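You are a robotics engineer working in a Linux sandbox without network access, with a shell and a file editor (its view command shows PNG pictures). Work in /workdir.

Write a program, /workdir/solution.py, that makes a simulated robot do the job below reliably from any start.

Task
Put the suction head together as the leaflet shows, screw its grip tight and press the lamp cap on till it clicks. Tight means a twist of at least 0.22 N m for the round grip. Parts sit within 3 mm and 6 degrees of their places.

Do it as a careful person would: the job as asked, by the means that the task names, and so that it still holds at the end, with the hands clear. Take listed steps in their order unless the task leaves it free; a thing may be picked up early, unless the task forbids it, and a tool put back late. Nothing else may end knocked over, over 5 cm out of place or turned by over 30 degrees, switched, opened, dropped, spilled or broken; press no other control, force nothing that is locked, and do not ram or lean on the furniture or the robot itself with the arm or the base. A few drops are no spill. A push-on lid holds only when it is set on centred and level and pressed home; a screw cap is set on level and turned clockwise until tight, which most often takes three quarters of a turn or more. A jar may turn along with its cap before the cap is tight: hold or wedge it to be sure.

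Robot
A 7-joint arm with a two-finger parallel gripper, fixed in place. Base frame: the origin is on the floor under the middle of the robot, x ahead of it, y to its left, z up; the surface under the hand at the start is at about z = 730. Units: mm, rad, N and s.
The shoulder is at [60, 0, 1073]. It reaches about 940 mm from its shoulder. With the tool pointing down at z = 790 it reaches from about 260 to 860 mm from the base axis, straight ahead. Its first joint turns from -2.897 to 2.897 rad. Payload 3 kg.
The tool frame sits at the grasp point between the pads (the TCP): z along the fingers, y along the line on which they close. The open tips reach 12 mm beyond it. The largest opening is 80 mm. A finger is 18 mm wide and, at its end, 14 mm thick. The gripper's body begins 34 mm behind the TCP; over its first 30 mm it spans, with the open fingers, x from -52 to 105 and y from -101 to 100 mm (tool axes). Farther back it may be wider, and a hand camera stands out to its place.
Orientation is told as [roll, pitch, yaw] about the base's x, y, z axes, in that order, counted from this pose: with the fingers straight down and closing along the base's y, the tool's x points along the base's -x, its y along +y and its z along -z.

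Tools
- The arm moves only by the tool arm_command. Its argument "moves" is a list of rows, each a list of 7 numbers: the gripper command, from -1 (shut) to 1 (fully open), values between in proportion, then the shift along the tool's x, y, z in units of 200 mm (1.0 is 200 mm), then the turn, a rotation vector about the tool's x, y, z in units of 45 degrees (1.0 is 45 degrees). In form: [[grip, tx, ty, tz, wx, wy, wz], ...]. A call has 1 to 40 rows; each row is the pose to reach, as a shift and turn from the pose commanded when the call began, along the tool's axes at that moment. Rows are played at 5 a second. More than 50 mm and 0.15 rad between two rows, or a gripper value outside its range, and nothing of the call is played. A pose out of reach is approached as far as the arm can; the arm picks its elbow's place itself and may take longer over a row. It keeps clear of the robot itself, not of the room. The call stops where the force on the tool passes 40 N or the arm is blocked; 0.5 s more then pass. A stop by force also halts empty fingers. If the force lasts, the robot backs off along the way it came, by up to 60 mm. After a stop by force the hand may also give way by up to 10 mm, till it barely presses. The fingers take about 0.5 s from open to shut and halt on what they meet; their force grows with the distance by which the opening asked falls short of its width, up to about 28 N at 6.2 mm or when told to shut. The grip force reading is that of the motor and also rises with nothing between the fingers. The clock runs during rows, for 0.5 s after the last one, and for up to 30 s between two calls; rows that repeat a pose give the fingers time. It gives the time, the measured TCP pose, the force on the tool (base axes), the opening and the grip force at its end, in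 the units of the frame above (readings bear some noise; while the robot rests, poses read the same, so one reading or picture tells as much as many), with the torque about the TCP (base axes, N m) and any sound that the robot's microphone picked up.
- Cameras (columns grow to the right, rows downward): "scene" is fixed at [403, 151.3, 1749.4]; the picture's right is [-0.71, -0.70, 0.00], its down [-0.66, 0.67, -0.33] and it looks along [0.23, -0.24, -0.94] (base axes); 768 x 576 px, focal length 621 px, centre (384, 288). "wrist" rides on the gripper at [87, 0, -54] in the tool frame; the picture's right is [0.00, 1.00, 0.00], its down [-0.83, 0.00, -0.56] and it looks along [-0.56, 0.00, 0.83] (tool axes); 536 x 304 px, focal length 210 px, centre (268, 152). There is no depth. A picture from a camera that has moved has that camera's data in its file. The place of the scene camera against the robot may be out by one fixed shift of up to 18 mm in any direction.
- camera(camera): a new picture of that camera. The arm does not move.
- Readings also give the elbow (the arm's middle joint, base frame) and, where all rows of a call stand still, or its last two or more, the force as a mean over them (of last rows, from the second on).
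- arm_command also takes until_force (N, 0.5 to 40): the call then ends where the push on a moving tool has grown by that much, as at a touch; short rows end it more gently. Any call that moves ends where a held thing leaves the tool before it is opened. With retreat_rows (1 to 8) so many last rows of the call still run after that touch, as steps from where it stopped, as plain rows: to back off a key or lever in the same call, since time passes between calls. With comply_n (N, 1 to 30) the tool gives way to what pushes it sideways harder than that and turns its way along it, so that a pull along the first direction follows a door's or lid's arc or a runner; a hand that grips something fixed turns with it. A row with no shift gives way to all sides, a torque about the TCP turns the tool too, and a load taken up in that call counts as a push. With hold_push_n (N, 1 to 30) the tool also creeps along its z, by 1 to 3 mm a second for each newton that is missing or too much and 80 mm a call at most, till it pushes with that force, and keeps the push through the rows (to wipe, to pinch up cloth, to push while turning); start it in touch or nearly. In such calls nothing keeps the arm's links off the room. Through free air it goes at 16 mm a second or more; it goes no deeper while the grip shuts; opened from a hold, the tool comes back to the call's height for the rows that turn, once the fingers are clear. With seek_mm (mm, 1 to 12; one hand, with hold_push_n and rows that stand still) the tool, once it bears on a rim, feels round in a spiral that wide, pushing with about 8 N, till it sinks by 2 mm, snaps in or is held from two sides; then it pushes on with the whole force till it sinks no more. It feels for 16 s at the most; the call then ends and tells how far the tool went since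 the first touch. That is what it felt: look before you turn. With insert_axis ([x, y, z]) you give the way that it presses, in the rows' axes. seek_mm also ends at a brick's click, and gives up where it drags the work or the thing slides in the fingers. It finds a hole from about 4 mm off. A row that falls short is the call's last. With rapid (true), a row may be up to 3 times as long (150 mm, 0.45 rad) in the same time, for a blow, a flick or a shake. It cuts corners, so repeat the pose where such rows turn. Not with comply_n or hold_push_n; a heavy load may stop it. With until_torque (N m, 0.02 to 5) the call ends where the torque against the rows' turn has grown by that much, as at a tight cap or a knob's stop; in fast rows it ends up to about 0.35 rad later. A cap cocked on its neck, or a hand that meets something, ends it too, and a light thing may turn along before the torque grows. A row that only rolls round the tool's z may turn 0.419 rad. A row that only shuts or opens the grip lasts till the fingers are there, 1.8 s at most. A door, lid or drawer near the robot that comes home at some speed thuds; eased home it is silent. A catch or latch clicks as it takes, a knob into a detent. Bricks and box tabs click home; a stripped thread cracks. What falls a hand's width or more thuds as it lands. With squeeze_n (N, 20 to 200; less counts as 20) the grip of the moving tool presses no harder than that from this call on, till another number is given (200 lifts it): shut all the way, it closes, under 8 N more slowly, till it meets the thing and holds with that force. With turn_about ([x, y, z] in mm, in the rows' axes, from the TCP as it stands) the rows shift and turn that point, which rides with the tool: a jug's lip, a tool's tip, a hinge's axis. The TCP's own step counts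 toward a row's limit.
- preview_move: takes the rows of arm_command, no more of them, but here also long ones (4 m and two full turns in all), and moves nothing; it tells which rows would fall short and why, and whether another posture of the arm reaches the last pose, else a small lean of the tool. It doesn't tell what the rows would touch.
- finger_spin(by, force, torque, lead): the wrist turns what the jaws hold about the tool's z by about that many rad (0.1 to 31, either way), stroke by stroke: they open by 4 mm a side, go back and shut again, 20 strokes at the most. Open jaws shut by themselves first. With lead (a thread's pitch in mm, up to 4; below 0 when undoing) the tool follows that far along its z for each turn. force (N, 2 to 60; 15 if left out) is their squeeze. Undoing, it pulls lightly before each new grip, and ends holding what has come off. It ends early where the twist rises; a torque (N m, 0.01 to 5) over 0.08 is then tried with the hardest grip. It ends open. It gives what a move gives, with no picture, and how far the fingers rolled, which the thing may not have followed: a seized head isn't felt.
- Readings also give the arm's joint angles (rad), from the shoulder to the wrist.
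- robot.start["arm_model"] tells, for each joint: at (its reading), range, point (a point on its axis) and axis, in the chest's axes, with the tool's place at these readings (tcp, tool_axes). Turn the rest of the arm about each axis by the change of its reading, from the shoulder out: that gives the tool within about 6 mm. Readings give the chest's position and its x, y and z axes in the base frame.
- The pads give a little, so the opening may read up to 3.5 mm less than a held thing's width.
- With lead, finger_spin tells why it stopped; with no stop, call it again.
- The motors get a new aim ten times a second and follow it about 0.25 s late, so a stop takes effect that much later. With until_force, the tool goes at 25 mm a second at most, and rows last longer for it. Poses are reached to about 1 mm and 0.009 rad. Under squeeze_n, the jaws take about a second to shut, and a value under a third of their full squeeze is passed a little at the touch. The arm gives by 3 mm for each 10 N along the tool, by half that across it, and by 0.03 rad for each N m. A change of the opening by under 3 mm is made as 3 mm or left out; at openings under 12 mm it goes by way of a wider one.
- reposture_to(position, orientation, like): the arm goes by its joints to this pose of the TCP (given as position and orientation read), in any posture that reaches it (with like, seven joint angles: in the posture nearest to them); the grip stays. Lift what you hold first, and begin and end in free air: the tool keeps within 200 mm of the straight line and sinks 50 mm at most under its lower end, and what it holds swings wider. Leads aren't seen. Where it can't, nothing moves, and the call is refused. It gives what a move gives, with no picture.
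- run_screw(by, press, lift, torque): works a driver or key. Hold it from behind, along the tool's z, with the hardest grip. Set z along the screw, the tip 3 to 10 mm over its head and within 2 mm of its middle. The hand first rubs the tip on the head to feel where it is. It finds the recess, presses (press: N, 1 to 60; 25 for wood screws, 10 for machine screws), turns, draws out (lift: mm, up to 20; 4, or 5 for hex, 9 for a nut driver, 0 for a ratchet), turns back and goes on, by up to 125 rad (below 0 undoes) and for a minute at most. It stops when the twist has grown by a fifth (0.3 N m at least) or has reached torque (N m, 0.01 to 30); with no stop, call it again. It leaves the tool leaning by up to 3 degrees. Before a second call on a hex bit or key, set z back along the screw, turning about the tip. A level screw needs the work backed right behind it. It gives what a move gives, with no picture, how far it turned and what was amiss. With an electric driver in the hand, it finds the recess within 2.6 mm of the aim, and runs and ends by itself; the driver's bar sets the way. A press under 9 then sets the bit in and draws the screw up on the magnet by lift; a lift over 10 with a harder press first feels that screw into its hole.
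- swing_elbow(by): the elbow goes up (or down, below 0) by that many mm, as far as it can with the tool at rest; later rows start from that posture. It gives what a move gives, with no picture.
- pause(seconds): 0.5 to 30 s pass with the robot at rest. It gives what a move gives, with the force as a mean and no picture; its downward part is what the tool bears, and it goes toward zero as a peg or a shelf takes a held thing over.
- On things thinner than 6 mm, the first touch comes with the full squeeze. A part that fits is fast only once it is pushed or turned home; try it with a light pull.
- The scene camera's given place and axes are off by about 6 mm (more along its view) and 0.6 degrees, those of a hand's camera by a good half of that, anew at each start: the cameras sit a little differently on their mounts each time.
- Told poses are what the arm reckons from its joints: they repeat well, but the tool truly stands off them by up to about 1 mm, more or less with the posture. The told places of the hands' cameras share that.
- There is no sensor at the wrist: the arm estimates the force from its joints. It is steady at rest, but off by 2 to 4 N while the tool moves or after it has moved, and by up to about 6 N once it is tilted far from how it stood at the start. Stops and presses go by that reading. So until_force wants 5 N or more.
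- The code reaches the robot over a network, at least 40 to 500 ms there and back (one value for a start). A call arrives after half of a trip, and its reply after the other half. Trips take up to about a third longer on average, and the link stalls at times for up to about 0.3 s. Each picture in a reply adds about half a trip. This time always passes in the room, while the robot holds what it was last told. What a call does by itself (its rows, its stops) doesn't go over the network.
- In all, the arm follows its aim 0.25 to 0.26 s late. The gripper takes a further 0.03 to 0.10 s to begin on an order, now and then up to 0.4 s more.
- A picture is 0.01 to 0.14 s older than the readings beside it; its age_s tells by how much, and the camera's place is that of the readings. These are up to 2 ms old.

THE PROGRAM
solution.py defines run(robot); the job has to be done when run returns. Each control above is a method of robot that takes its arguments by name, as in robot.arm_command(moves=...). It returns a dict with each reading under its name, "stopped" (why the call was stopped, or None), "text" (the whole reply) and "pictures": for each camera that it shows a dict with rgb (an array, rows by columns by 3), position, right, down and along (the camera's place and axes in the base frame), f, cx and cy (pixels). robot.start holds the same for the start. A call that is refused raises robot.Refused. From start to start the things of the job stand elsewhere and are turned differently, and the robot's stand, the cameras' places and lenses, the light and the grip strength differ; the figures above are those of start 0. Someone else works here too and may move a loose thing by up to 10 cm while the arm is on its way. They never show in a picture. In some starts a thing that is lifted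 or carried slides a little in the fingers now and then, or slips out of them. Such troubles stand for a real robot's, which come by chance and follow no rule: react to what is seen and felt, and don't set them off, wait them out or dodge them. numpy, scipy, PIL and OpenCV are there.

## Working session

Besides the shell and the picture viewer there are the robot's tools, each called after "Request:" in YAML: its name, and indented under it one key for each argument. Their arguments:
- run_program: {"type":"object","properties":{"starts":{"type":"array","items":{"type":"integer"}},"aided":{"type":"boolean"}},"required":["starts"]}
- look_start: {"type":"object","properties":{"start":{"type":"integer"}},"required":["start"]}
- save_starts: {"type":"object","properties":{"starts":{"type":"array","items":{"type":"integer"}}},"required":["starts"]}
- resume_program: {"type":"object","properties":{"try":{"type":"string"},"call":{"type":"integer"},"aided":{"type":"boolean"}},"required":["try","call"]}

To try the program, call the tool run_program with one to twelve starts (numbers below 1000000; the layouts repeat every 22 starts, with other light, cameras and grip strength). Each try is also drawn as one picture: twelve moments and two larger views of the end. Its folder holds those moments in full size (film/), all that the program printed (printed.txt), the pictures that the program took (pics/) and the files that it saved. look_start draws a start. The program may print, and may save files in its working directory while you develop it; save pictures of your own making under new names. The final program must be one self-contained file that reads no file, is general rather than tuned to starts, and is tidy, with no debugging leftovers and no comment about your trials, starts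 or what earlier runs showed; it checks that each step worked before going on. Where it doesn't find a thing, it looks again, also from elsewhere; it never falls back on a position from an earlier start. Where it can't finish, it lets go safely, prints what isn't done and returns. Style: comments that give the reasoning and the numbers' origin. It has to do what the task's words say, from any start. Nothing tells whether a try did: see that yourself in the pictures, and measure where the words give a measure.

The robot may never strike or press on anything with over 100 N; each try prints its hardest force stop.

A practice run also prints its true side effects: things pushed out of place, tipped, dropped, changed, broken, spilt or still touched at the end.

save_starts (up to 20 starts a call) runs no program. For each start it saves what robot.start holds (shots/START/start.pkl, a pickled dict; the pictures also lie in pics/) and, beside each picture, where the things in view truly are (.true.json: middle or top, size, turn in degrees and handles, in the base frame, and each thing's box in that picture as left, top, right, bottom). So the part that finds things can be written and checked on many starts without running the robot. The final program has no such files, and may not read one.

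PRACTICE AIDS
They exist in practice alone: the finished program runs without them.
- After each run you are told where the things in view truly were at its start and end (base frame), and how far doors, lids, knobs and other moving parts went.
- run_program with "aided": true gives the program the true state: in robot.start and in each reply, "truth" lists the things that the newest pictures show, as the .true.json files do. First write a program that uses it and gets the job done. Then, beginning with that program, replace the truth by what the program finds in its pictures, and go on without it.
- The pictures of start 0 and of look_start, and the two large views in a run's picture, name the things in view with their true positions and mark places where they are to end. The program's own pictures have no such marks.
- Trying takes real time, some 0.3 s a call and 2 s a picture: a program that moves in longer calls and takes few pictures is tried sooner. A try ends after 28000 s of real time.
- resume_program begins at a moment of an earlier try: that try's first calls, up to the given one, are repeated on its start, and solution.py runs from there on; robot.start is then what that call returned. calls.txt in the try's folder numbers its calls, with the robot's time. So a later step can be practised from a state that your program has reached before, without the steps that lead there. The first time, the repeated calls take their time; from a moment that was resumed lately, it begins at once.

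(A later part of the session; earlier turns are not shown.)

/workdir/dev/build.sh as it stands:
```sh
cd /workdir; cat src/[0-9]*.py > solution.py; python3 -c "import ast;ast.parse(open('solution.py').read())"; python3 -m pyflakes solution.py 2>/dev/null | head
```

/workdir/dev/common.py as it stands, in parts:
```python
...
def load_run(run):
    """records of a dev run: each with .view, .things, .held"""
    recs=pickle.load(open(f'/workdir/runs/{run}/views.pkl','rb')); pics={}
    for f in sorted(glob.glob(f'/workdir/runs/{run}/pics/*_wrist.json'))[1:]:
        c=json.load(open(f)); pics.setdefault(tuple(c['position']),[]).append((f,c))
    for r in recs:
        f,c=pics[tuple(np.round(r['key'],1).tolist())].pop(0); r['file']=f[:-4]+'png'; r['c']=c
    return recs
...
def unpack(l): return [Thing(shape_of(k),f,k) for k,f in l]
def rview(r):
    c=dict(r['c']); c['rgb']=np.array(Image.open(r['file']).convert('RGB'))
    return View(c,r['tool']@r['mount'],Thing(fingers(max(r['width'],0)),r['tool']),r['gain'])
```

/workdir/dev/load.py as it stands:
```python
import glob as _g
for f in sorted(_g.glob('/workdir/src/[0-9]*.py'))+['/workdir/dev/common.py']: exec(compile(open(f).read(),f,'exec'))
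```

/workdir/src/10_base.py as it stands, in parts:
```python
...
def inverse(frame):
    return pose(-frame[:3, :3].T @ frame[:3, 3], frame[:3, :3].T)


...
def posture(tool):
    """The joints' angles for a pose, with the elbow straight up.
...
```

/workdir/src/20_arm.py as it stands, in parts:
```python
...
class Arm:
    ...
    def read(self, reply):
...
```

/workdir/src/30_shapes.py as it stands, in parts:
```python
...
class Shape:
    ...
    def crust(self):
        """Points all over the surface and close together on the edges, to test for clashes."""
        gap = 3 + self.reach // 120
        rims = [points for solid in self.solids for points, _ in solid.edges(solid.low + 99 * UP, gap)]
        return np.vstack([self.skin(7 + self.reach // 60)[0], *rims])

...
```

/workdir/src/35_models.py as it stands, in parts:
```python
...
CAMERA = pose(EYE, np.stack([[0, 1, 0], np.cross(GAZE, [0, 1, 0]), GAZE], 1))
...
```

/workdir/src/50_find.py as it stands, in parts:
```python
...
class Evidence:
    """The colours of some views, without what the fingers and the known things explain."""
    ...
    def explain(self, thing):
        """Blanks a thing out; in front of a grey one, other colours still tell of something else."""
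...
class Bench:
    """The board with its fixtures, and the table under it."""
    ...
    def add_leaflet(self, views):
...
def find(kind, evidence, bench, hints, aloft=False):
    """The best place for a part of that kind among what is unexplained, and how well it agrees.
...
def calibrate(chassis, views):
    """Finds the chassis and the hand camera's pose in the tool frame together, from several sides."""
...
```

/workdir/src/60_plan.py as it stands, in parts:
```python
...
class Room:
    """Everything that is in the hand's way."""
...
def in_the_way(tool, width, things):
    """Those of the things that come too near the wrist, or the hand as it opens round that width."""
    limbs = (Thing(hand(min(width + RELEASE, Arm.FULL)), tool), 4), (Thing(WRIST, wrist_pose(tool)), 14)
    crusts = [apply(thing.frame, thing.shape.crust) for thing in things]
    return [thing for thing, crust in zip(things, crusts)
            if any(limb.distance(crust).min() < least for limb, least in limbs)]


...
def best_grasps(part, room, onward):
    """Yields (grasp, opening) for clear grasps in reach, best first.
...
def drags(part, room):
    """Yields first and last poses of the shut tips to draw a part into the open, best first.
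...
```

```bash
cd /workdir; sh dev/build.sh; python3 - <<'E'
exec(open('/workdir/dev/load.py').read())
# offline smoke test of the edited planning and finding code
recs=load_run('026_start86'); gain=recs[6]['gain']
views=[rview(dict(r,gain=gain)) for r in recs[:6]]
ch=[t for t in unpack(recs[0]['things']) if t.kind=='chassis'][0]
m=calibrate(ch,views); print((inverse(CAMERA)@m)[:3,3])
b=Bench(ch.frame); vs=views[:4]+[rview(r) for r in recs[6:12]]; b.add_leaflet(vs); print(b.leaflet[0].middle)
ev=Evidence(vs,[*b.leaflet,*b.fixtures,ch])
for k in ('cover','bar','cell'):
    p,s=find(k,ev,b,[]); print(k,p.middle,s); ev.explain(p)
room=Room(b,ev.known[:-1]); g=next(best_grasps(p,room,lambda g:0)); print(g[0].cost,g[1],posture(p.frame@g[0].in_part))
print(in_the_way(p.frame@g[0].in_part,18,ev.known), next(drags(p,room))[0][:3,3], p.shape.crust.shape)
E
cat dev/sum.sh
```

```text
[ 1.5086245   1.3004646  -3.64837567]
[930.41167539 -56.29696414 867.0004739 ]
cover [765.20085417  29.66113925 775.95389107] 0.7217921421509976
bar [ 593.85431659 -237.27836056  745.00654089] 0.8448787848877842
cell [536.10018653 -19.01924732 770.84510869] 0.6814842545578276
3.02450980392157 36 [-0.03992676  0.3561833   0.          2.46102536  0.          0.32694448 -0.60823492]
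[] [542.54694516 -21.01969805 813.84510869] (169, 3)
# usage: sum.sh RUNPREFIX
for d in /workdir/runs/$1*; do echo "== $(basename $d): $(tail -1 $d/log.txt)"; grep -E "TROUBLE|CRASH|Error|SLID|STOP|gone|put down|SEEK|DEV" $d/log.txt | grep -v "STOP.*left the tool" | cut -c1-${2:-130}; done
```

Request:
run_program:
  starts: [88,89,90,91,92,94,95,96,97,98,101,102]

```text
start 88: the program ran to its end; ended at 2168 s after 1288 calls; force stops 4, the hardest at 48 N; side effects: none; picture: runs/027_start88/film.png
truly, at the start (base frame, mm): dust cup middle [535.0, 56.0, 759.0], turned 57.0 degrees; filter cartridge middle [681.0, 282.0, 765.0], turned 26.0 degrees; motor mount middle [584.0, 136.0, 752.0], turned 156.0 degrees; fan motor middle [812.0, 268.0, 766.0], turned 143.0 degrees; impeller middle [609.0, 329.0, 744.0], turned 69.0 degrees; battery cell middle [560.0, -88.0, 770.0], turned -90.0 degrees; battery cell middle [547.0, -213.0, 770.0], turned 20.0 degrees; battery cell middle [551.0, -363.0, 770.0], turned 33.0 degrees; battery cell middle [584.0, -321.0, 770.0], turned 39.0 degrees; battery cell middle [635.0, -443.0, 770.0], turned -173.0 degrees; contact bar middle [519.0, -265.0, 744.0], turned 176.0 degrees; end panel middle [752.0, 220.0, 780.0], turned -90.0 degrees; end panel middle [752.0, 160.0, 780.0], turned -90.0 degrees; head cover middle [765.0, -70.0, 775.0], turned -90.0 degrees; round grip middle [716.0, -300.0, 764.0], turned -123.0 degrees; lamp cap middle [507.0, -117.0, 744.0], turned 15.0 degrees
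truly, at the end (base frame, mm): dust cup middle [641.0, 38.0, 773.0], turned 83.0 degrees; filter cartridge middle [640.0, 50.0, 821.0], turned 121.0 degrees; motor mount middle [641.0, -9.0, 766.0], turned 179.0 degrees; fan motor middle [641.0, -9.0, 784.0], turned 15.0 degrees; impeller middle [642.0, -9.0, 800.0], turned 93.0 degrees; battery cell middle [640.0, -57.0, 784.0], turned 156.0 degrees; battery cell middle [641.0, -78.0, 784.0], turned 105.0 degrees; battery cell middle [640.0, -121.0, 784.0], turned 122.0 degrees; battery cell middle [641.0, -99.0, 784.0], turned 117.0 degrees; battery cell middle [640.0, -142.0, 784.0], turned -71.0 degrees; contact bar middle [519.0, -265.0, 744.0], turned 176.0 degrees; end panel middle [752.0, 220.0, 780.0], turned -90.0 degrees; end panel middle [752.0, 160.0, 780.0], turned -90.0 degrees; head cover middle [765.0, -70.0, 775.0], turned -90.0 degrees; round grip middle [716.0, -300.0, 764.0], turned -123.0 degrees; lamp cap middle [507.0, -117.0, 744.0], turned 15.0 degrees
Stopped: row 3 steps farther than a row can; nothing moved. Not done: filter, cell, bar, panel, panel, cover, grip, cap

start 89: the program ran to its end; ended at 1754 s after 1177 calls; force stops 0; side effects: none; picture: runs/027_start89/film.png
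truly, at the start (base frame, mm): dust cup middle [512.0, 264.0, 759.0], turned -64.0 degrees; filter cartridge middle [670.0, 331.0, 765.0], turned -10.0 degrees; motor mount middle [519.0, 127.0, 752.0], turned -29.0 degrees; fan motor middle [861.0, 249.0, 745.0], turned 89.0 degrees; impeller middle [597.0, 201.0, 744.0], turned -59.0 degrees; battery cell middle [414.0, -317.0, 763.0], turned -71.0 degrees; battery cell middle [548.0, -337.0, 770.0], turned -95.0 degrees; battery cell middle [527.0, -26.0, 770.0], turned 164.0 degrees; battery cell middle [625.0, -336.0, 770.0], turned 162.0 degrees; battery cell middle [526.0, -466.0, 763.0], turned 98.0 degrees; contact bar middle [531.0, -238.0, 744.0], turned -164.0 degrees; end panel middle [752.0, 270.0, 780.0], turned -90.0 degrees; end panel middle [752.0, 210.0, 780.0], turned -90.0 degrees; head cover middle [765.0, -20.0, 775.0], turned -90.0 degrees; round grip middle [759.0, -179.0, 764.0], turned 18.0 degrees; lamp cap middle [582.0, -320.0, 744.0], turned 140.0 degrees
truly, at the end (base frame, mm): dust cup middle [562.0, 220.0, 759.0], turned 58.0 degrees; filter cartridge middle [600.0, 280.0, 765.0], turned 88.0 degrees; motor mount middle [640.0, 41.0, 766.0], turned 11.0 degrees; impeller middle [640.0, 42.0, 800.0], turned -18.0 degrees; battery cell middle [640.0, -71.0, 784.0], turned 14.0 degrees; battery cell middle [640.0, -50.0, 784.0], turned -8.0 degrees; battery cell middle [640.0, -9.0, 784.0], turned 159.0 degrees; battery cell middle [639.0, -29.0, 784.0], turned -110.0 degrees; battery cell middle [639.0, -92.0, 784.0], turned -145.0 degrees; contact bar middle [531.0, -238.0, 744.0], turned -164.0 degrees; end panel middle [752.0, 270.0, 780.0], turned -90.0 degrees; end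 panel middle [752.0, 210.0, 780.0], turned -90.0 degrees; head cover middle [782.0, 38.0, 775.0], turned -91.0 degrees; round grip middle [759.0, -179.0, 764.0], turned 18.0 degrees; lamp cap middle [582.0, -320.0, 744.0], turned 140.0 degrees; suction head chassis middle [640.0, 0.0, 793.0], turned -90.0 degrees
Stopped: the arm fell short. Not done: cup, filter, cell, cell, bar, panel, panel, cover, grip, cap

start 90: the program ran to its end; ended at 2878 s after 1825 calls; force stops 1, the hardest at 40 N; side effects: none; picture: runs/027_start90/film.png
truly, at the start (base frame, mm): dust cup middle [607.0, 323.0, 759.0], turned 39.0 degrees; filter cartridge middle [817.0, 214.0, 765.0], turned -94.0 degrees; motor mount middle [523.0, 5.0, 752.0], turned -175.0 degrees; fan motor middle [682.0, 227.0, 766.0], turned -25.0 degrees; impeller middle [524.0, 210.0, 744.0], turned -5.0 degrees; battery cell middle [636.0, -234.0, 770.0], turned -172.0 degrees; battery cell middle [535.0, -181.0, 770.0], turned -45.0 degrees; battery cell middle [587.0, -403.0, 770.0], turned -180.0 degrees; battery cell middle [630.0, -384.0, 770.0], turned 135.0 degrees; battery cell middle [635.0, -455.0, 770.0], turned -2.0 degrees; contact bar middle [551.0, -274.0, 744.0], turned -45.0 degrees; end panel middle [752.0, 220.0, 780.0], turned -90.0 degrees; end panel middle [752.0, 160.0, 780.0], turned -90.0 degrees; head cover middle [795.0, -99.0, 775.0], turned 89.0 degrees; round grip middle [714.0, -240.0, 764.0], turned -10.0 degrees; lamp cap middle [492.0, -187.0, 736.0], turned -170.0 degrees
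truly, at the end (base frame, mm): dust cup middle [598.0, 226.0, 759.0], turned 76.0 degrees; filter cartridge middle [598.0, 225.0, 769.0], turned 168.0 degrees; motor mount middle [640.0, -10.0, 766.0], turned -123.0 degrees; fan motor middle [639.0, -10.0, 784.0], turned -112.0 degrees; impeller middle [639.0, -10.0, 800.0], turned 75.0 degrees; battery cell middle [639.0, -79.0, 784.0], turned -112.0 degrees; battery cell middle [640.0, -59.0, 784.0], turned 49.0 degrees; battery cell middle [540.0, -189.0, 770.0], turned -170.0 degrees; battery cell middle [639.0, -100.0, 784.0], turned -126.0 degrees; battery cell middle [635.0, -455.0, 770.0], turned -2.0 degrees; contact bar middle [551.0, -274.0, 744.0], turned -45.0 degrees; end panel middle [752.0, 220.0, 780.0], turned -90.0 degrees; end panel middle [752.0, 160.0, 780.0], turned -90.0 degrees; head cover middle [795.0, -99.0, 775.0], turned 89.0 degrees; round grip middle [714.0, -240.0, 764.0], turned -10.0 degrees; lamp cap middle [492.0, -187.0, 736.0], turned -170.0 degrees
Stopped: no cup is to be found. Not done: cup, filter, cell, cell, bar, panel, panel, cover, grip, cap

start 91: the program ran to its end; ended at 2548 s after 1725 calls; force stops 2, the hardest at 40 N; side effects: none; picture: runs/027_start91/film.png
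truly, at the start (base frame, mm): dust cup middle [521.0, 239.0, 759.0], turned 149.0 degrees; filter cartridge middle [769.0, 388.0, 765.0], turned -13.0 degrees; motor mount middle [610.0, 446.0, 752.0], turned 176.0 degrees; fan motor middle [683.0, 394.0, 766.0], turned 151.0 degrees; impeller middle [581.0, 358.0, 744.0], turned 12.0 degrees; battery cell middle [467.0, -77.0, 739.0], turned -85.0 degrees; battery cell middle [543.0, -142.0, 770.0], turned 105.0 degrees; battery cell middle [531.0, -247.0, 770.0], turned 100.0 degrees; battery cell middle [586.0, -262.0, 770.0], turned -180.0 degrees; battery cell middle [616.0, -393.0, 763.0], turned -156.0 degrees; contact bar middle [545.0, -185.0, 744.0], turned 175.0 degrees; end panel middle [752.0, 320.0, 780.0], turned -90.0 degrees; end panel middle [752.0, 260.0, 780.0], turned -90.0 degrees; head cover middle [768.0, 102.0, 775.0], turned -99.0 degrees; round grip middle [765.0, -198.0, 764.0], turned 43.0 degrees; lamp cap middle [626.0, -125.0, 744.0], turned -2.0 degrees
truly, at the end (base frame, mm): dust cup middle [642.0, 137.0, 773.0], turned 160.0 degrees; filter cartridge middle [642.0, 137.0, 783.0], turned 169.0 degrees; motor mount middle [643.0, 91.0, 766.0], turned -180.0 degrees; impeller middle [643.0, 92.0, 800.0], turned 29.0 degrees; battery cell middle [643.0, -42.0, 784.0], turned -55.0 degrees; battery cell middle [643.0, 42.0, 784.0], turned 124.0 degrees; battery cell middle [643.0, 21.0, 784.0], turned -169.0 degrees; battery cell middle [642.0, 0.0, 784.0], turned -77.0 degrees; battery cell middle [643.0, -21.0, 784.0], turned -56.0 degrees; contact bar middle [600.0, 290.0, 744.0], turned 61.0 degrees; end panel middle [753.0, 320.0, 780.0], turned -90.0 degrees; end panel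 middle [753.0, 260.0, 780.0], turned -90.0 degrees; head cover middle [769.0, 102.0, 775.0], turned -99.0 degrees; round grip middle [766.0, -198.0, 764.0], turned 43.0 degrees; lamp cap middle [627.0, -125.0, 744.0], turned -2.0 degrees; suction head chassis middle [643.0, 50.0, 793.0], turned -90.0 degrees
Stopped: the bar does not go in. Not done: bar, panel, panel, cover, grip, cap

start 92: the program ran to its end; ended at 2534 s after 1737 calls; force stops 1, the hardest at 43 N; side effects: none; picture: runs/027_start92/film.png
truly, at the start (base frame, mm): dust cup middle [421.0, 395.0, 759.0], turned 68.0 degrees; filter cartridge middle [345.0, 666.0, 765.0], turned -31.0 degrees; motor mount middle [290.0, 643.0, 752.0], turned -45.0 degrees; fan motor middle [371.0, 718.0, 766.0], turned 79.0 degrees; impeller middle [318.0, 544.0, 744.0], turned 20.0 degrees; battery cell middle [503.0, 261.0, 763.0], turned -53.0 degrees; battery cell middle [725.0, 190.0, 770.0], turned -22.0 degrees; battery cell middle [714.0, 249.0, 770.0], turned -45.0 degrees; battery cell middle [704.0, 107.0, 770.0], turned -71.0 degrees; battery cell middle [814.0, 134.0, 770.0], turned -93.0 degrees; contact bar middle [593.0, 206.0, 744.0], turned -16.0 degrees; end panel middle [447.0, 687.0, 780.0], turned -45.0 degrees; end panel middle [489.0, 645.0, 780.0], turned -45.0 degrees; head cover middle [634.0, 528.0, 775.0], turned -30.0 degrees; round grip middle [781.0, 415.0, 764.0], turned 120.0 degrees; lamp cap middle [653.0, 247.0, 744.0], turned -2.0 degrees
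truly, at the end (base frame, mm): dust cup middle [276.0, 615.0, 759.0], turned -120.0 degrees; filter cartridge middle [120.0, 750.0, 747.0], turned -1.0 degrees; motor mount middle [532.0, 444.0, 766.0], turned -37.0 degrees; impeller middle [532.0, 443.0, 800.0], turned -137.0 degrees; battery cell middle [566.0, 411.0, 784.0], turned 51.0 degrees; battery cell middle [595.0, 381.0, 784.0], turned 66.0 degrees; battery cell middle [580.0, 396.0, 784.0], turned 34.0 degrees; battery cell middle [611.0, 366.0, 784.0], turned 13.0 degrees; battery cell middle [625.0, 351.0, 784.0], turned -2.0 degrees; contact bar middle [595.0, 381.0, 817.0], turned 135.0 degrees; end panel middle [447.0, 687.0, 780.0], turned -45.0 degrees; end panel middle [362.0, 509.0, 742.0], turned 90.0 degrees; head cover middle [635.0, 528.0, 775.0], turned -30.0 degrees; round grip middle [782.0, 415.0, 764.0], turned 120.0 degrees; lamp cap middle [654.0, 247.0, 744.0], turned -2.0 degrees; suction head chassis middle [560.0, 416.0, 793.0], turned -45.0 degrees
Stopped: the cup does not go in. Not done: cup, filter, cell, cell, cell, cell, cell, bar, panel, panel, cover, grip, cap

start 94: the program ran to its end; ended at 2785 s after 1736 calls; force stops 0; side effects: none; picture: runs/027_start94/film.png
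truly, at the start (base frame, mm): dust cup middle [506.0, 20.0, 759.0], turned -171.0 degrees; filter cartridge middle [739.0, 306.0, 765.0], turned -85.0 degrees; motor mount middle [488.0, 156.0, 749.0], turned 43.0 degrees; fan motor middle [647.0, 162.0, 766.0], turned -125.0 degrees; impeller middle [516.0, 253.0, 744.0], turned -166.0 degrees; battery cell middle [589.0, -329.0, 770.0], turned -117.0 degrees; battery cell middle [516.0, -405.0, 770.0], turned -36.0 degrees; battery cell middle [528.0, -58.0, 770.0], turned 72.0 degrees; battery cell middle [458.0, -300.0, 739.0], turned 89.0 degrees; battery cell middle [660.0, -432.0, 770.0], turned -90.0 degrees; contact bar middle [518.0, -243.0, 744.0], turned -54.0 degrees; end panel middle [752.0, 220.0, 780.0], turned -90.0 degrees; end panel middle [752.0, 160.0, 780.0], turned -90.0 degrees; head cover middle [765.0, -70.0, 775.0], turned -90.0 degrees; round grip middle [744.0, -248.0, 764.0], turned -45.0 degrees; lamp cap middle [597.0, -234.0, 744.0], turned 92.0 degrees
truly, at the end (base frame, mm): dust cup middle [640.0, 38.0, 773.0], turned -155.0 degrees; filter cartridge middle [640.0, 38.0, 783.0], turned -105.0 degrees; motor mount middle [640.0, -8.0, 766.0], turned 108.0 degrees; fan motor middle [640.0, -8.0, 784.0], turned -112.0 degrees; impeller middle [639.0, -8.0, 800.0], turned -151.0 degrees; battery cell middle [640.0, -78.0, 784.0], turned 147.0 degrees; battery cell middle [640.0, -99.0, 784.0], turned 68.0 degrees; battery cell middle [640.0, -57.0, 784.0], turned 80.0 degrees; battery cell middle [565.0, 93.0, 752.0], turned 95.0 degrees; battery cell middle [640.0, -120.0, 784.0], turned 14.0 degrees; contact bar middle [518.0, -243.0, 744.0], turned -54.0 degrees; end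 panel middle [752.0, 220.0, 780.0], turned -90.0 degrees; end panel middle [752.0, 160.0, 780.0], turned -90.0 degrees; head cover middle [765.0, -70.0, 775.0], turned -90.0 degrees; round grip middle [744.0, -248.0, 764.0], turned -45.0 degrees; lamp cap middle [597.0, -234.0, 744.0], turned 92.0 degrees
Stopped: stopped in row 4: the held thing left the tool; the commanded pose is now the measured one. Not done: cell, bar, panel, panel, cover, grip, cap

start 95: the program ran to its end; ended at 1735 s after 1050 calls; force stops 0; side effects: none; picture: runs/027_start95/film.png
truly, at the start (base frame, mm): dust cup middle [513.0, 166.0, 759.0], turned 130.0 degrees; filter cartridge middle [839.0, 272.0, 757.0], turned -22.0 degrees; motor mount middle [548.0, 378.0, 752.0], turned -58.0 degrees; fan motor middle [747.0, 356.0, 766.0], turned -34.0 degrees; impeller middle [519.0, 292.0, 744.0], turned -142.0 degrees; battery cell middle [553.0, -85.0, 770.0], turned -45.0 degrees; battery cell middle [536.0, -351.0, 770.0], turned -127.0 degrees; battery cell middle [622.0, -191.0, 770.0], turned -22.0 degrees; battery cell middle [660.0, -334.0, 770.0], turned -90.0 degrees; battery cell middle [550.0, -499.0, 763.0], turned -31.0 degrees; contact bar middle [513.0, -239.0, 744.0], turned 53.0 degrees; end panel middle [752.0, 270.0, 780.0], turned -90.0 degrees; end panel middle [752.0, 210.0, 780.0], turned -90.0 degrees; head cover middle [762.0, 13.0, 775.0], turned 93.0 degrees; round grip middle [765.0, -224.0, 764.0], turned 164.0 degrees; lamp cap middle [556.0, -134.0, 744.0], turned 127.0 degrees
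truly, at the end (base frame, mm): dust cup middle [640.0, 87.0, 773.0], turned 141.0 degrees; filter cartridge middle [640.0, 87.0, 783.0], turned 60.0 degrees; motor mount middle [640.0, 41.0, 766.0], turned -32.0 degrees; fan motor middle [640.0, 40.0, 784.0], turned -114.0 degrees; impeller middle [641.0, 40.0, 800.0], turned -134.0 degrees; battery cell middle [640.0, -8.0, 784.0], turned -22.0 degrees; battery cell middle [572.0, -343.0, 747.0], turned -35.0 degrees; battery cell middle [640.0, -29.0, 784.0], turned 59.0 degrees; battery cell middle [640.0, -50.0, 784.0], turned -2.0 degrees; battery cell middle [550.0, -499.0, 763.0], turned -31.0 degrees; contact bar middle [513.0, -239.0, 744.0], turned 53.0 degrees; end panel middle [752.0, 270.0, 780.0], turned -90.0 degrees; end panel middle [752.0, 210.0, 780.0], turned -90.0 degrees; head cover middle [763.0, 13.0, 775.0], turned 93.0 degrees; round grip middle [765.0, -224.0, 764.0], turned 164.0 degrees; lamp cap middle [556.0, -134.0, 744.0], turned 127.0 degrees
Stopped: there is no place to set the cover down. Not done: cup, filter, cell, cell, cell, cell, cell, bar, panel, panel, cover, grip, cap

start 96: the program ran to its end; ended at 1645 s after 1070 calls; force stops 1, the hardest at 40 N; side effects: none; picture: runs/027_start96/film.png
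truly, at the start (base frame, mm): dust cup middle [587.0, 223.0, 759.0], turned 39.0 degrees; filter cartridge middle [731.0, 354.0, 765.0], turned -95.0 degrees; motor mount middle [563.0, 365.0, 752.0], turned 114.0 degrees; fan motor middle [783.0, 336.0, 766.0], turned 40.0 degrees; impeller middle [493.0, 242.0, 742.0], turned 1.0 degrees; battery cell middle [551.0, -354.0, 770.0], turned 149.0 degrees; battery cell middle [512.0, -211.0, 770.0], turned 125.0 degrees; battery cell middle [557.0, -276.0, 770.0], turned 175.0 degrees; battery cell middle [597.0, -271.0, 770.0], turned 46.0 degrees; battery cell middle [588.0, -478.0, 763.0], turned 107.0 degrees; contact bar middle [507.0, 4.0, 744.0], turned 73.0 degrees; end panel middle [752.0, 270.0, 780.0], turned -90.0 degrees; end panel middle [752.0, 210.0, 780.0], turned -90.0 degrees; head cover middle [765.0, -20.0, 775.0], turned -90.0 degrees; round grip middle [794.0, -229.0, 764.0], turned -88.0 degrees; lamp cap middle [520.0, -293.0, 744.0], turned 90.0 degrees
truly, at the end (base frame, mm): end panel middle [640.0, -118.0, 790.0], turned -90.0 degrees; end panel middle [640.0, 118.0, 790.0], turned -90.0 degrees; head cover middle [640.0, -1.0, 799.0], turned -90.0 degrees; round grip middle [640.0, 13.0, 856.0], turned -88.0 degrees; lamp cap middle [640.0, -76.0, 837.0], turned 131.0 degrees; suction head chassis middle [640.0, 0.0, 793.0], turned -90.0 degrees; suction head kit board middle [660.0, 0.0, 742.0], turned -90.0 degrees; suction head leaflet middle [947.0, -58.0, 863.0], turned -90.0 degrees

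start 97: the program ran to its end; ended at 1868 s after 1267 calls; force stops 1, the hardest at 40 N; side effects: none; picture: runs/027_start97/film.png
truly, at the start (base frame, mm): dust cup middle [609.0, 301.0, 759.0], turned 61.0 degrees; filter cartridge middle [840.0, 176.0, 757.0], turned 27.0 degrees; motor mount middle [525.0, 158.0, 752.0], turned 25.0 degrees; fan motor middle [814.0, 268.0, 766.0], turned 129.0 degrees; impeller middle [515.0, 311.0, 744.0], turned -80.0 degrees; battery cell middle [636.0, -323.0, 770.0], turned 178.0 degrees; battery cell middle [509.0, -123.0, 770.0], turned -128.0 degrees; battery cell middle [518.0, -329.0, 770.0], turned 128.0 degrees; battery cell middle [556.0, -332.0, 770.0], turned -120.0 degrees; battery cell middle [542.0, -547.0, 763.0], turned 50.0 degrees; contact bar middle [565.0, -411.0, 744.0], turned -51.0 degrees; end panel middle [752.0, 220.0, 780.0], turned -90.0 degrees; end panel middle [752.0, 160.0, 780.0], turned -90.0 degrees; head cover middle [765.0, -70.0, 775.0], turned -90.0 degrees; round grip middle [778.0, -288.0, 764.0], turned 105.0 degrees; lamp cap middle [525.0, -276.0, 744.0], turned -139.0 degrees
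truly, at the end (base frame, mm): dust cup middle [560.0, 190.0, 759.0], turned 63.0 degrees; filter cartridge middle [579.0, -312.0, 765.0], turned -34.0 degrees; motor mount middle [640.0, -8.0, 766.0], turned 69.0 degrees; impeller middle [641.0, -9.0, 800.0], turned -59.0 degrees; battery cell middle [641.0, -79.0, 784.0], turned -105.0 degrees; battery cell middle [640.0, -58.0, 784.0], turned -119.0 degrees; battery cell middle [599.0, 250.0, 770.0], turned -174.0 degrees; battery cell middle [640.0, -100.0, 784.0], turned -43.0 degrees; battery cell middle [542.0, -547.0, 763.0], turned 50.0 degrees; contact bar middle [565.0, -411.0, 744.0], turned -51.0 degrees; end panel middle [752.0, 220.0, 780.0], turned -90.0 degrees; end panel middle [752.0, 160.0, 780.0], turned -90.0 degrees; head cover middle [765.0, -70.0, 775.0], turned -90.0 degrees; round grip middle [778.0, -288.0, 764.0], turned 105.0 degrees; lamp cap middle [525.0, -276.0, 744.0], turned -139.0 degrees; suction head chassis middle [640.0, -50.0, 793.0], turned -90.0 degrees
Stopped: row 19 steps farther than a row can; nothing moved. Not done: cup, filter, cell, cell, cell, cell, bar, panel, panel, cover, grip, cap

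start 98: the program ran to its end; ended at 1075 s after 776 calls; force stops 0; side effects: none; picture: runs/027_start98/film.png
truly, at the start (base frame, mm): dust cup middle [596.0, 346.0, 759.0], turned 22.0 degrees; filter cartridge middle [620.0, 241.0, 765.0], turned 75.0 degrees; motor mount middle [548.0, 283.0, 752.0], turned 17.0 degrees; fan motor middle [768.0, 295.0, 766.0], turned -135.0 degrees; impeller middle [497.0, 106.0, 744.0], turned -119.0 degrees; battery cell middle [547.0, -414.0, 770.0], turned 124.0 degrees; battery cell middle [533.0, -189.0, 770.0], turned 60.0 degrees; battery cell middle [543.0, -68.0, 770.0], turned 132.0 degrees; battery cell middle [501.0, -320.0, 770.0], turned 152.0 degrees; battery cell middle [633.0, -479.0, 763.0], turned 41.0 degrees; contact bar middle [595.0, -290.0, 744.0], turned -90.0 degrees; end panel middle [752.0, 220.0, 780.0], turned -90.0 degrees; end panel middle [752.0, 160.0, 780.0], turned -90.0 degrees; head cover middle [765.0, -70.0, 775.0], turned -90.0 degrees; round grip middle [754.0, -246.0, 764.0], turned 139.0 degrees; lamp cap middle [555.0, -255.0, 744.0], turned 95.0 degrees
truly, at the end (base frame, mm): end panel middle [638.0, -168.0, 790.0], turned -90.0 degrees; end panel middle [640.0, 67.0, 790.0], turned -91.0 degrees; head cover middle [639.0, -51.0, 799.0], turned -91.0 degrees; round grip middle [639.0, -37.0, 856.0], turned 133.0 degrees; lamp cap middle [639.0, -126.0, 837.0], turned 129.0 degrees; suction head chassis middle [639.0, -50.0, 793.0], turned -91.0 degrees; suction head kit board middle [660.0, -50.0, 742.0], turned -90.0 degrees; suction head leaflet middle [946.0, -64.0, 863.0], turned -90.0 degrees

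start 101: the program ran to its end; ended at 1177 s after 1075 calls; force stops 1, the hardest at 40 N; side effects: vac grip is still touched; picture: runs/027_start101/film.png
truly, at the start (base frame, mm): dust cup middle [519.0, 182.0, 759.0], turned -164.0 degrees; filter cartridge middle [704.0, 434.0, 765.0], turned 145.0 degrees; motor mount middle [529.0, 284.0, 752.0], turned -116.0 degrees; fan motor middle [788.0, 431.0, 766.0], turned -87.0 degrees; impeller middle [603.0, 408.0, 744.0], turned 6.0 degrees; battery cell middle [543.0, 8.0, 770.0], turned 92.0 degrees; battery cell middle [549.0, -79.0, 770.0], turned 177.0 degrees; battery cell middle [491.0, -54.0, 763.0], turned 35.0 degrees; battery cell middle [543.0, 52.0, 770.0], turned -50.0 degrees; battery cell middle [660.0, -282.0, 770.0], turned -90.0 degrees; contact bar middle [569.0, -145.0, 744.0], turned 169.0 degrees; end panel middle [752.0, 370.0, 780.0], turned -90.0 degrees; end panel middle [752.0, 310.0, 780.0], turned -90.0 degrees; head cover middle [770.0, 165.0, 775.0], turned 73.0 degrees; round grip middle [769.0, -113.0, 764.0], turned -168.0 degrees; lamp cap middle [635.0, -219.0, 744.0], turned 147.0 degrees
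truly, at the end (base frame, mm): end panel middle [643.0, -18.0, 790.0], turned -90.0 degrees; end panel middle [641.0, 218.0, 790.0], turned -90.0 degrees; head cover middle [642.0, 100.0, 799.0], turned -90.0 degrees; round grip middle [641.0, 113.0, 906.0], turned -150.0 degrees; lamp cap middle [638.0, -219.0, 744.0], turned 148.0 degrees; suction head chassis middle [642.0, 100.0, 793.0], turned -90.0 degrees; suction head kit board middle [662.0, 100.0, 742.0], turned -90.0 degrees; suction head leaflet middle [954.0, 29.0, 863.0], turned -90.0 degrees
Stopped: row 3 steps farther than a row can; nothing moved. Not done: grip, cap
answer
Refused: row 1 steps farther than a row can; nothing moved

start 102: the program ran to its end; ended at 2801 s after 1593 calls; force stops 0; side effects: none; picture: runs/027_start102/film.png
truly, at the start (base frame, mm): dust cup middle [540.0, 183.0, 759.0], turned -16.0 degrees; filter cartridge middle [723.0, 308.0, 765.0], turned 74.0 degrees; motor mount middle [578.0, 317.0, 752.0], turned 175.0 degrees; fan motor middle [663.0, 261.0, 766.0], turned 163.0 degrees; impeller middle [534.0, 90.0, 744.0], turned -164.0 degrees; battery cell middle [467.0, -20.0, 739.0], turned 90.0 degrees; battery cell middle [467.0, -191.0, 739.0], turned -90.0 degrees; battery cell middle [534.0, -187.0, 770.0], turned 69.0 degrees; battery cell middle [506.0, -338.0, 770.0], turned 126.0 degrees; battery cell middle [660.0, -382.0, 770.0], turned -90.0 degrees; contact bar middle [581.0, -263.0, 744.0], turned 17.0 degrees; end panel middle [752.0, 270.0, 780.0], turned -90.0 degrees; end panel middle [752.0, 210.0, 780.0], turned -90.0 degrees; head cover middle [789.0, -27.0, 775.0], turned -84.0 degrees; round grip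 middle [726.0, -211.0, 764.0], turned -129.0 degrees; lamp cap middle [572.0, -328.0, 744.0], turned 80.0 degrees
truly, at the end (base frame, mm): dust cup middle [561.0, 220.0, 759.0], turned -89.0 degrees; filter cartridge middle [601.0, 281.0, 765.0], turned -69.0 degrees; motor mount middle [640.0, 41.0, 766.0], turned -167.0 degrees; impeller middle [640.0, 41.0, 800.0], turned -108.0 degrees; battery cell middle [640.0, -71.0, 784.0], turned 108.0 degrees; battery cell middle [467.0, -191.0, 739.0], turned -90.0 degrees; battery cell middle [640.0, -8.0, 784.0], turned 103.0 degrees; battery cell middle [640.0, -29.0, 784.0], turned -145.0 degrees; battery cell middle [640.0, -50.0, 784.0], turned 0.0 degrees; contact bar middle [581.0, -263.0, 744.0], turned 16.0 degrees; end panel middle [752.0, 270.0, 780.0], turned -90.0 degrees; end panel middle [752.0, 210.0, 780.0], turned -90.0 degrees; head cover middle [789.0, -27.0, 775.0], turned -84.0 degrees; round grip middle [726.0, -211.0, 764.0], turned -129.0 degrees; lamp cap middle [572.0, -328.0, 744.0], turned 80.0 degrees; suction head chassis middle [640.0, 0.0, 793.0], turned -90.0 degrees
Stopped: the cup does not go in. Not done: cup, filter, cell, cell, bar, panel, panel, cover, grip, cap
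```

```bash
cd /workdir; ls; ls runs | tail -30; wc -l src/*
```

```text
dev
pics
runs
shots
solution.py
src
start0
tab.py
025_start74
025_start75
025_start76
025_start77
025_start84
025_start87
026_start109
026_start67
026_start68
026_start78
026_start79
026_start80
026_start81
026_start82
026_start83
026_start85
026_start86
026_start93
027_start101
027_start102
027_start88
027_start89
027_start90
027_start91
027_start92
027_start94
027_start95
027_start96
027_start97
027_start98
   202 src/10_base.py
   158 src/20_arm.py
    44 src/25_colours.py
   241 src/30_shapes.py
   133 src/35_models.py
   183 src/40_fit.py
   313 src/50_find.py
   229 src/60_plan.py
   243 src/70_shop.py
   467 src/80_job.py
   117 src/95_dev.py
  2330 total
```

```bash
cd /workdir; diff /tmp/src_026/70_shop.py src/70_shop.py | head -400
```

```text
16a17
>         self.done = []                          # the steps whose parts were seen to be in place
67c68
<         """The elbow drifts aside from move to move, and the wrist then runs out of range."""
---
>         """Brings the elbow up: it drifts aside from move to move, and the wrist then runs out of range."""
78c79
<         """The place told with a picture is off by about 2 mm, so it is reckoned from the tool's."""
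---
>         """A new picture. The place told with it is some mm off, so it is reckoned from the tool's."""
100c101,102
<                 options.append((abs(turn) / 40 + abs(tip) / 12 + back / 60 * bool(part) + 8 * blocked, tool))
---
>                 cost = abs(turn) / 40 + abs(tip) / 12 + back / 60 * bool(part) + 8 * blocked
>                 options.append((cost, tool))
124,127c126,129
<             views = [self.look_at(apply(frame, [0, *aim]), distance + 20 * attempt, yaw + rad(turn), rad(tilt))
<                      for aim, distance, turn, tilt in
<                      (((0, DECK), 310, 0, 20), ((0, DECK), 215, 0, 30), ((0, DECK), 220, -75, 0),
<                       ((0, DECK), 220, 75, 0), ((110, 0), 310, 0, 15), ((-160, 0), 310, 0, 15))]
---
>             looks = (((0, DECK), 310, 0, 20), ((0, DECK), 215, 0, 30), ((0, DECK), 220, -75, 0),
>                      ((0, DECK), 220, 75, 0), ((110, 0), 310, 0, 15), ((-160, 0), 310, 0, 15))
>             views = [self.look_at(apply(frame, [0, *aim]), away + 20 * attempt, yaw + rad(turn), rad(tilt))
>                      for aim, away, turn, tilt in looks]
208a211
>                 # Farther from where the camera was aimed, it is not seen well enough to be gripped.
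213,224c216,243
<     def check_chassis(self, view):
<         """The jig is loose on the board, so it is measured again and what it bears goes with it."""
<         others = self.things(self.chassis) + self.carried()
<         seen = fit_edges(self.chassis, [view], others, (0.7, 0.7, 0.4, 0, 0, 0.3))
<         if agreement(seen, [view], others) < 0.55:
<             shoved = fit_edges(self.chassis, [view], others, (5, 5, 0.4, 0, 0, 2), wide=14)
<             seen = max(seen, shoved, key=lambda thing: agreement(thing, [view], others))
<         dbg('  chassis', inverse(self.bench.frame) @ seen.frame, agreement(seen, [view], others))
<         if agreement(seen, [view], others) > 0.35:
<             for part in self.built.values():
<                 part.frame = seen.frame @ inverse(self.chassis.frame) @ part.frame
<             self.chassis.frame = seen.frame
---
>     def check_chassis(self, *views):
>         """The jig is loose on the board, so it is measured again and what it bears goes with it.
> 
>         Most of the chassis's edges run lengthwise and its sockets repeat, so a shove is judged by
>         the whole head, from several first guesses. A few edges can be made to fit anywhere: the
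>         post alone has up to 100 points, a fair view of the head has over 250.
>         """
>         fitted = [self.built[step] for step in self.done]
>         head = Thing(Group(self.chassis, *fitted), self.chassis.frame)
>         rest = self.things(self.chassis, *fitted) + self.carried()
>         if len(edge_support(head, views, rest)) < 150:
>             return
>         score = functools.partial(agreement, views=views, others=rest)
>         firsts = [head.at(head.frame @ pose([x, 0, 0])) for x in (0, -14, 14)]
>         shoved = max((fit_edges(first, views, rest, (7, 7, 0.4, 0, 0, 2), wide=16) for first in firsts),
>                      key=score)
>         if score(shoved) > max(score(head) + 0.1, 0.5):
>             dbg('  shoved', inverse(head.frame) @ shoved.frame, score(head), score(shoved))
>             self.move_head(shoved.frame)
>         seen = fit_edges(self.chassis, views, rest + fitted, (0.7, 0.7, 0.4, 0, 0, 0.3))
>         dbg('  chassis', inverse(self.bench.frame) @ seen.frame, agreement(seen, views, rest + fitted))
>         if agreement(seen, views, rest + fitted) > 0.35:
>             self.move_head(seen.frame)
> 
>     def move_head(self, frame):
>         change = frame @ inverse(self.chassis.frame)
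>         for thing in [self.chassis, *self.built.values()]:
>             thing.frame = change @ thing.frame
```

```bash
cd /workdir; grep -n "def inverse" -A8 src/10_base.py; grep -c "chassis" runs/027_start97/log.txt; grep -n "  chassis\|shoved" runs/027_start97/log.txt | cut -c1-200 | head -60; cat dev/load.py | head -60
```

```text
56:def inverse(frame):
57-    return pose(-frame[:3, :3].T @ frame[:3, 3], frame[:3, :3].T)
58-
59-
60-def apply(frame, points):
61-    return np.asarray(points, float) @ frame[:3, :3].T + frame[:3, 3]
62-
63-
64-def shifted(frame, by):
60
30:130   chassis [0.02,0.07,-0.03]r[0.0,0.0,0.1] 0.81
32:133   chassis [-0.05,0.15,-0.0]r[0.0,0.0,0.1] 0.78
34:141   shoved [-0.13,-0.25,0.02]r[-0.0,-0.0,-0.1] 0.70 0.82
35:141   chassis [-0.19,-0.1,0.01]r[-0.0,-0.0,-0.0] 0.82
47:176   chassis [-0.22,0.15,0.06]r[-0.0,-0.0,-0.0] 0.70
49:178   chassis [-0.21,0.14,-0.07]r[0.0,0.0,0.1] 0.71
51:186   chassis [-0.1,0.09,0.04]r[0.0,0.0,0.1] 0.71
64:231   chassis [-0.01,-0.05,-0.13]r[0.0,0.0,0.1] 0.84
66:237   chassis [-0.16,0.07,-0.12]r[0.0,0.0,0.1] 0.83
68:246   chassis [-0.1,0.09,-0.2]r[-0.0,-0.0,-0.0] 0.84
80:285   chassis [-0.02,-0.1,0.09]r[0.0,0.0,0.0] 0.84
82:289   shoved [-0.19,0.38,0.04]r[0.0,0.0,0.0] 0.68 0.81
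83:289   chassis [-0.2,0.28,0.18]r[0.0,0.0,0.0] 0.83
85:297   chassis [-0.12,0.04,0.34]r[0.0,0.0,0.0] 0.80
97:331   chassis [0.15,0.2,0.02]r[0.0,0.0,0.0] 0.82
99:336   chassis [-0.04,0.01,0.11]r[0.0,0.0,0.1] 0.81
101:344   chassis [-0.18,-0.16,0.01]r[0.0,0.0,0.0] 0.82
113:383   shoved [0.43,0.21,0.01]r[0.0,0.0,0.1] 0.71 0.82
114:383   chassis [0.25,0.05,0.04]r[0.0,0.0,0.1] 0.84
116:386   chassis [0.35,-0.04,0.07]r[0.0,0.0,0.1] 0.81
118:396   chassis [0.0,0.06,0.17]r[0.0,0.0,0.1] 0.81
130:432   chassis [-0.13,0.01,-0.08]r[0.0,0.0,0.1] 0.87
132:436   chassis [-0.18,0.02,-0.13]r[0.0,0.0,0.1] 0.85
134:443   chassis [-0.22,0.24,-0.09]r[0.0,0.0,0.1] 0.86
146:479   chassis [-0.1,-0.07,0.05]r[0.0,0.0,0.1] 0.86
148:483   chassis [-0.14,-0.06,0.16]r[0.0,0.0,0.1] 0.84
150:491   chassis [-0.11,-0.13,-0.06]r[0.0,0.0,0.1] 0.83
162:528   shoved [-1.36,0.01,-0.64]r[-0.0,-0.0,-0.1] 0.56 0.77
163:528   chassis [-1.47,-0.12,-0.67]r[0.0,0.0,0.0] 0.80
165:534   shoved [7.36,0.07,-1.83]r[-0.0,-0.0,-0.1] 0.29 0.53
166:534   chassis [5.6,-0.15,-3.31]r[0.0,0.0,0.0] 0.60
168:540   chassis [4.85,0.39,-3.53]r[-0.0,-0.0,-0.2] 0.14
170:546   chassis [5.03,0.34,-3.45]r[-0.0,-0.0,-0.3] 0.15
174:574   chassis [4.96,0.65,-3.52]r[-0.0,-0.0,-0.4] 0.18
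176:580   chassis [4.94,0.03,-3.5]r[-0.0,-0.0,-0.4] 0.14
178:583   chassis [4.86,-0.26,-3.72]r[-0.0,-0.0,-0.4] 0.15
180:588   chassis [4.88,-0.31,-3.72]r[-0.0,-0.0,-0.4] 0.14
184:617   chassis [5.35,-0.21,-3.6]r[-0.0,-0.0,-0.6] 0.16
186:624   chassis [4.93,0.17,-3.5]r[-0.0,-0.0,-0.4] 0.16
188:630   chassis [4.81,-0.07,-3.74]r[-0.0,-0.0,-0.5] 0.15
190:636   chassis [4.86,-0.11,-3.49]r[-0.0,-0.0,-0.0] 0.12
198:687   chassis [6.04,-0.34,-4.33]r[-0.0,-0.0,-0.2] 0.23
200:689   chassis [6.2,-0.43,-3.79]r[-0.0,-0.0,-0.1] 0.24
202:694   chassis [5.34,0.31,-3.44]r[0.0,0.0,0.2] 0.14
204:702   chassis [5.61,-0.01,-4.14]r[-0.0,-0.0,-0.2] 0.23
219:790   chassis [6.03,-0.33,-4.33]r[-0.0,-0.0,-0.2] 0.23
221:793   chassis [6.24,-0.45,-3.71]r[-0.0,-0.0,-0.1] 0.23
223:798   chassis [5.49,0.4,-3.59]r[-0.0,-0.0,-0.0] 0.16
225:805   chassis [5.2,0.08,-3.91]r[-0.0,-0.0,-0.0] 0.25
243:886   chassis [5.69,-0.35,-4.28]r[-0.0,-0.0,-0.2] 0.23
258:952   chassis [5.7,-0.23,-4.22]r[-0.0,-0.0,-0.3] 0.23
261:955   chassis [5.86,-0.39,-3.78]r[-0.0,-0.0,-0.2] 0.23
263:959   chassis [5.88,-0.15,-4.52]r[-0.0,-0.0,-0.2] 0.25
265:966   chassis [5.48,-0.01,-3.88]r[-0.0,-0.0,-0.1] 0.23
326:1471   chassis [5.84,-0.41,-4.5]r[-0.0,-0.0,-0.0] 0.22
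346:1531   chassis [5.87,-0.48,-4.51]r[-0.0,-0.0,-0.0] 0.24
350:1533   chassis [6.24,-0.61,-3.87]r[-0.0,-0.0,-0.1] 0.23
352:1538   chassis [5.21,-0.27,-4.2]r[0.0,0.0,0.1] 0.22
354:1545   chassis [5.6,-0.58,-3.52]r[-0.0,-0.0,-0.7] 0.21
370:1596   chassis [5.84,-0.48,-4.6]r[0.0,0.0,0.1] 0.23
import glob as _g
for f in sorted(_g.glob('/workdir/src/[0-9]*.py'))+['/workdir/dev/common.py']: exec(compile(open(f).read(),f,'exec'))
```

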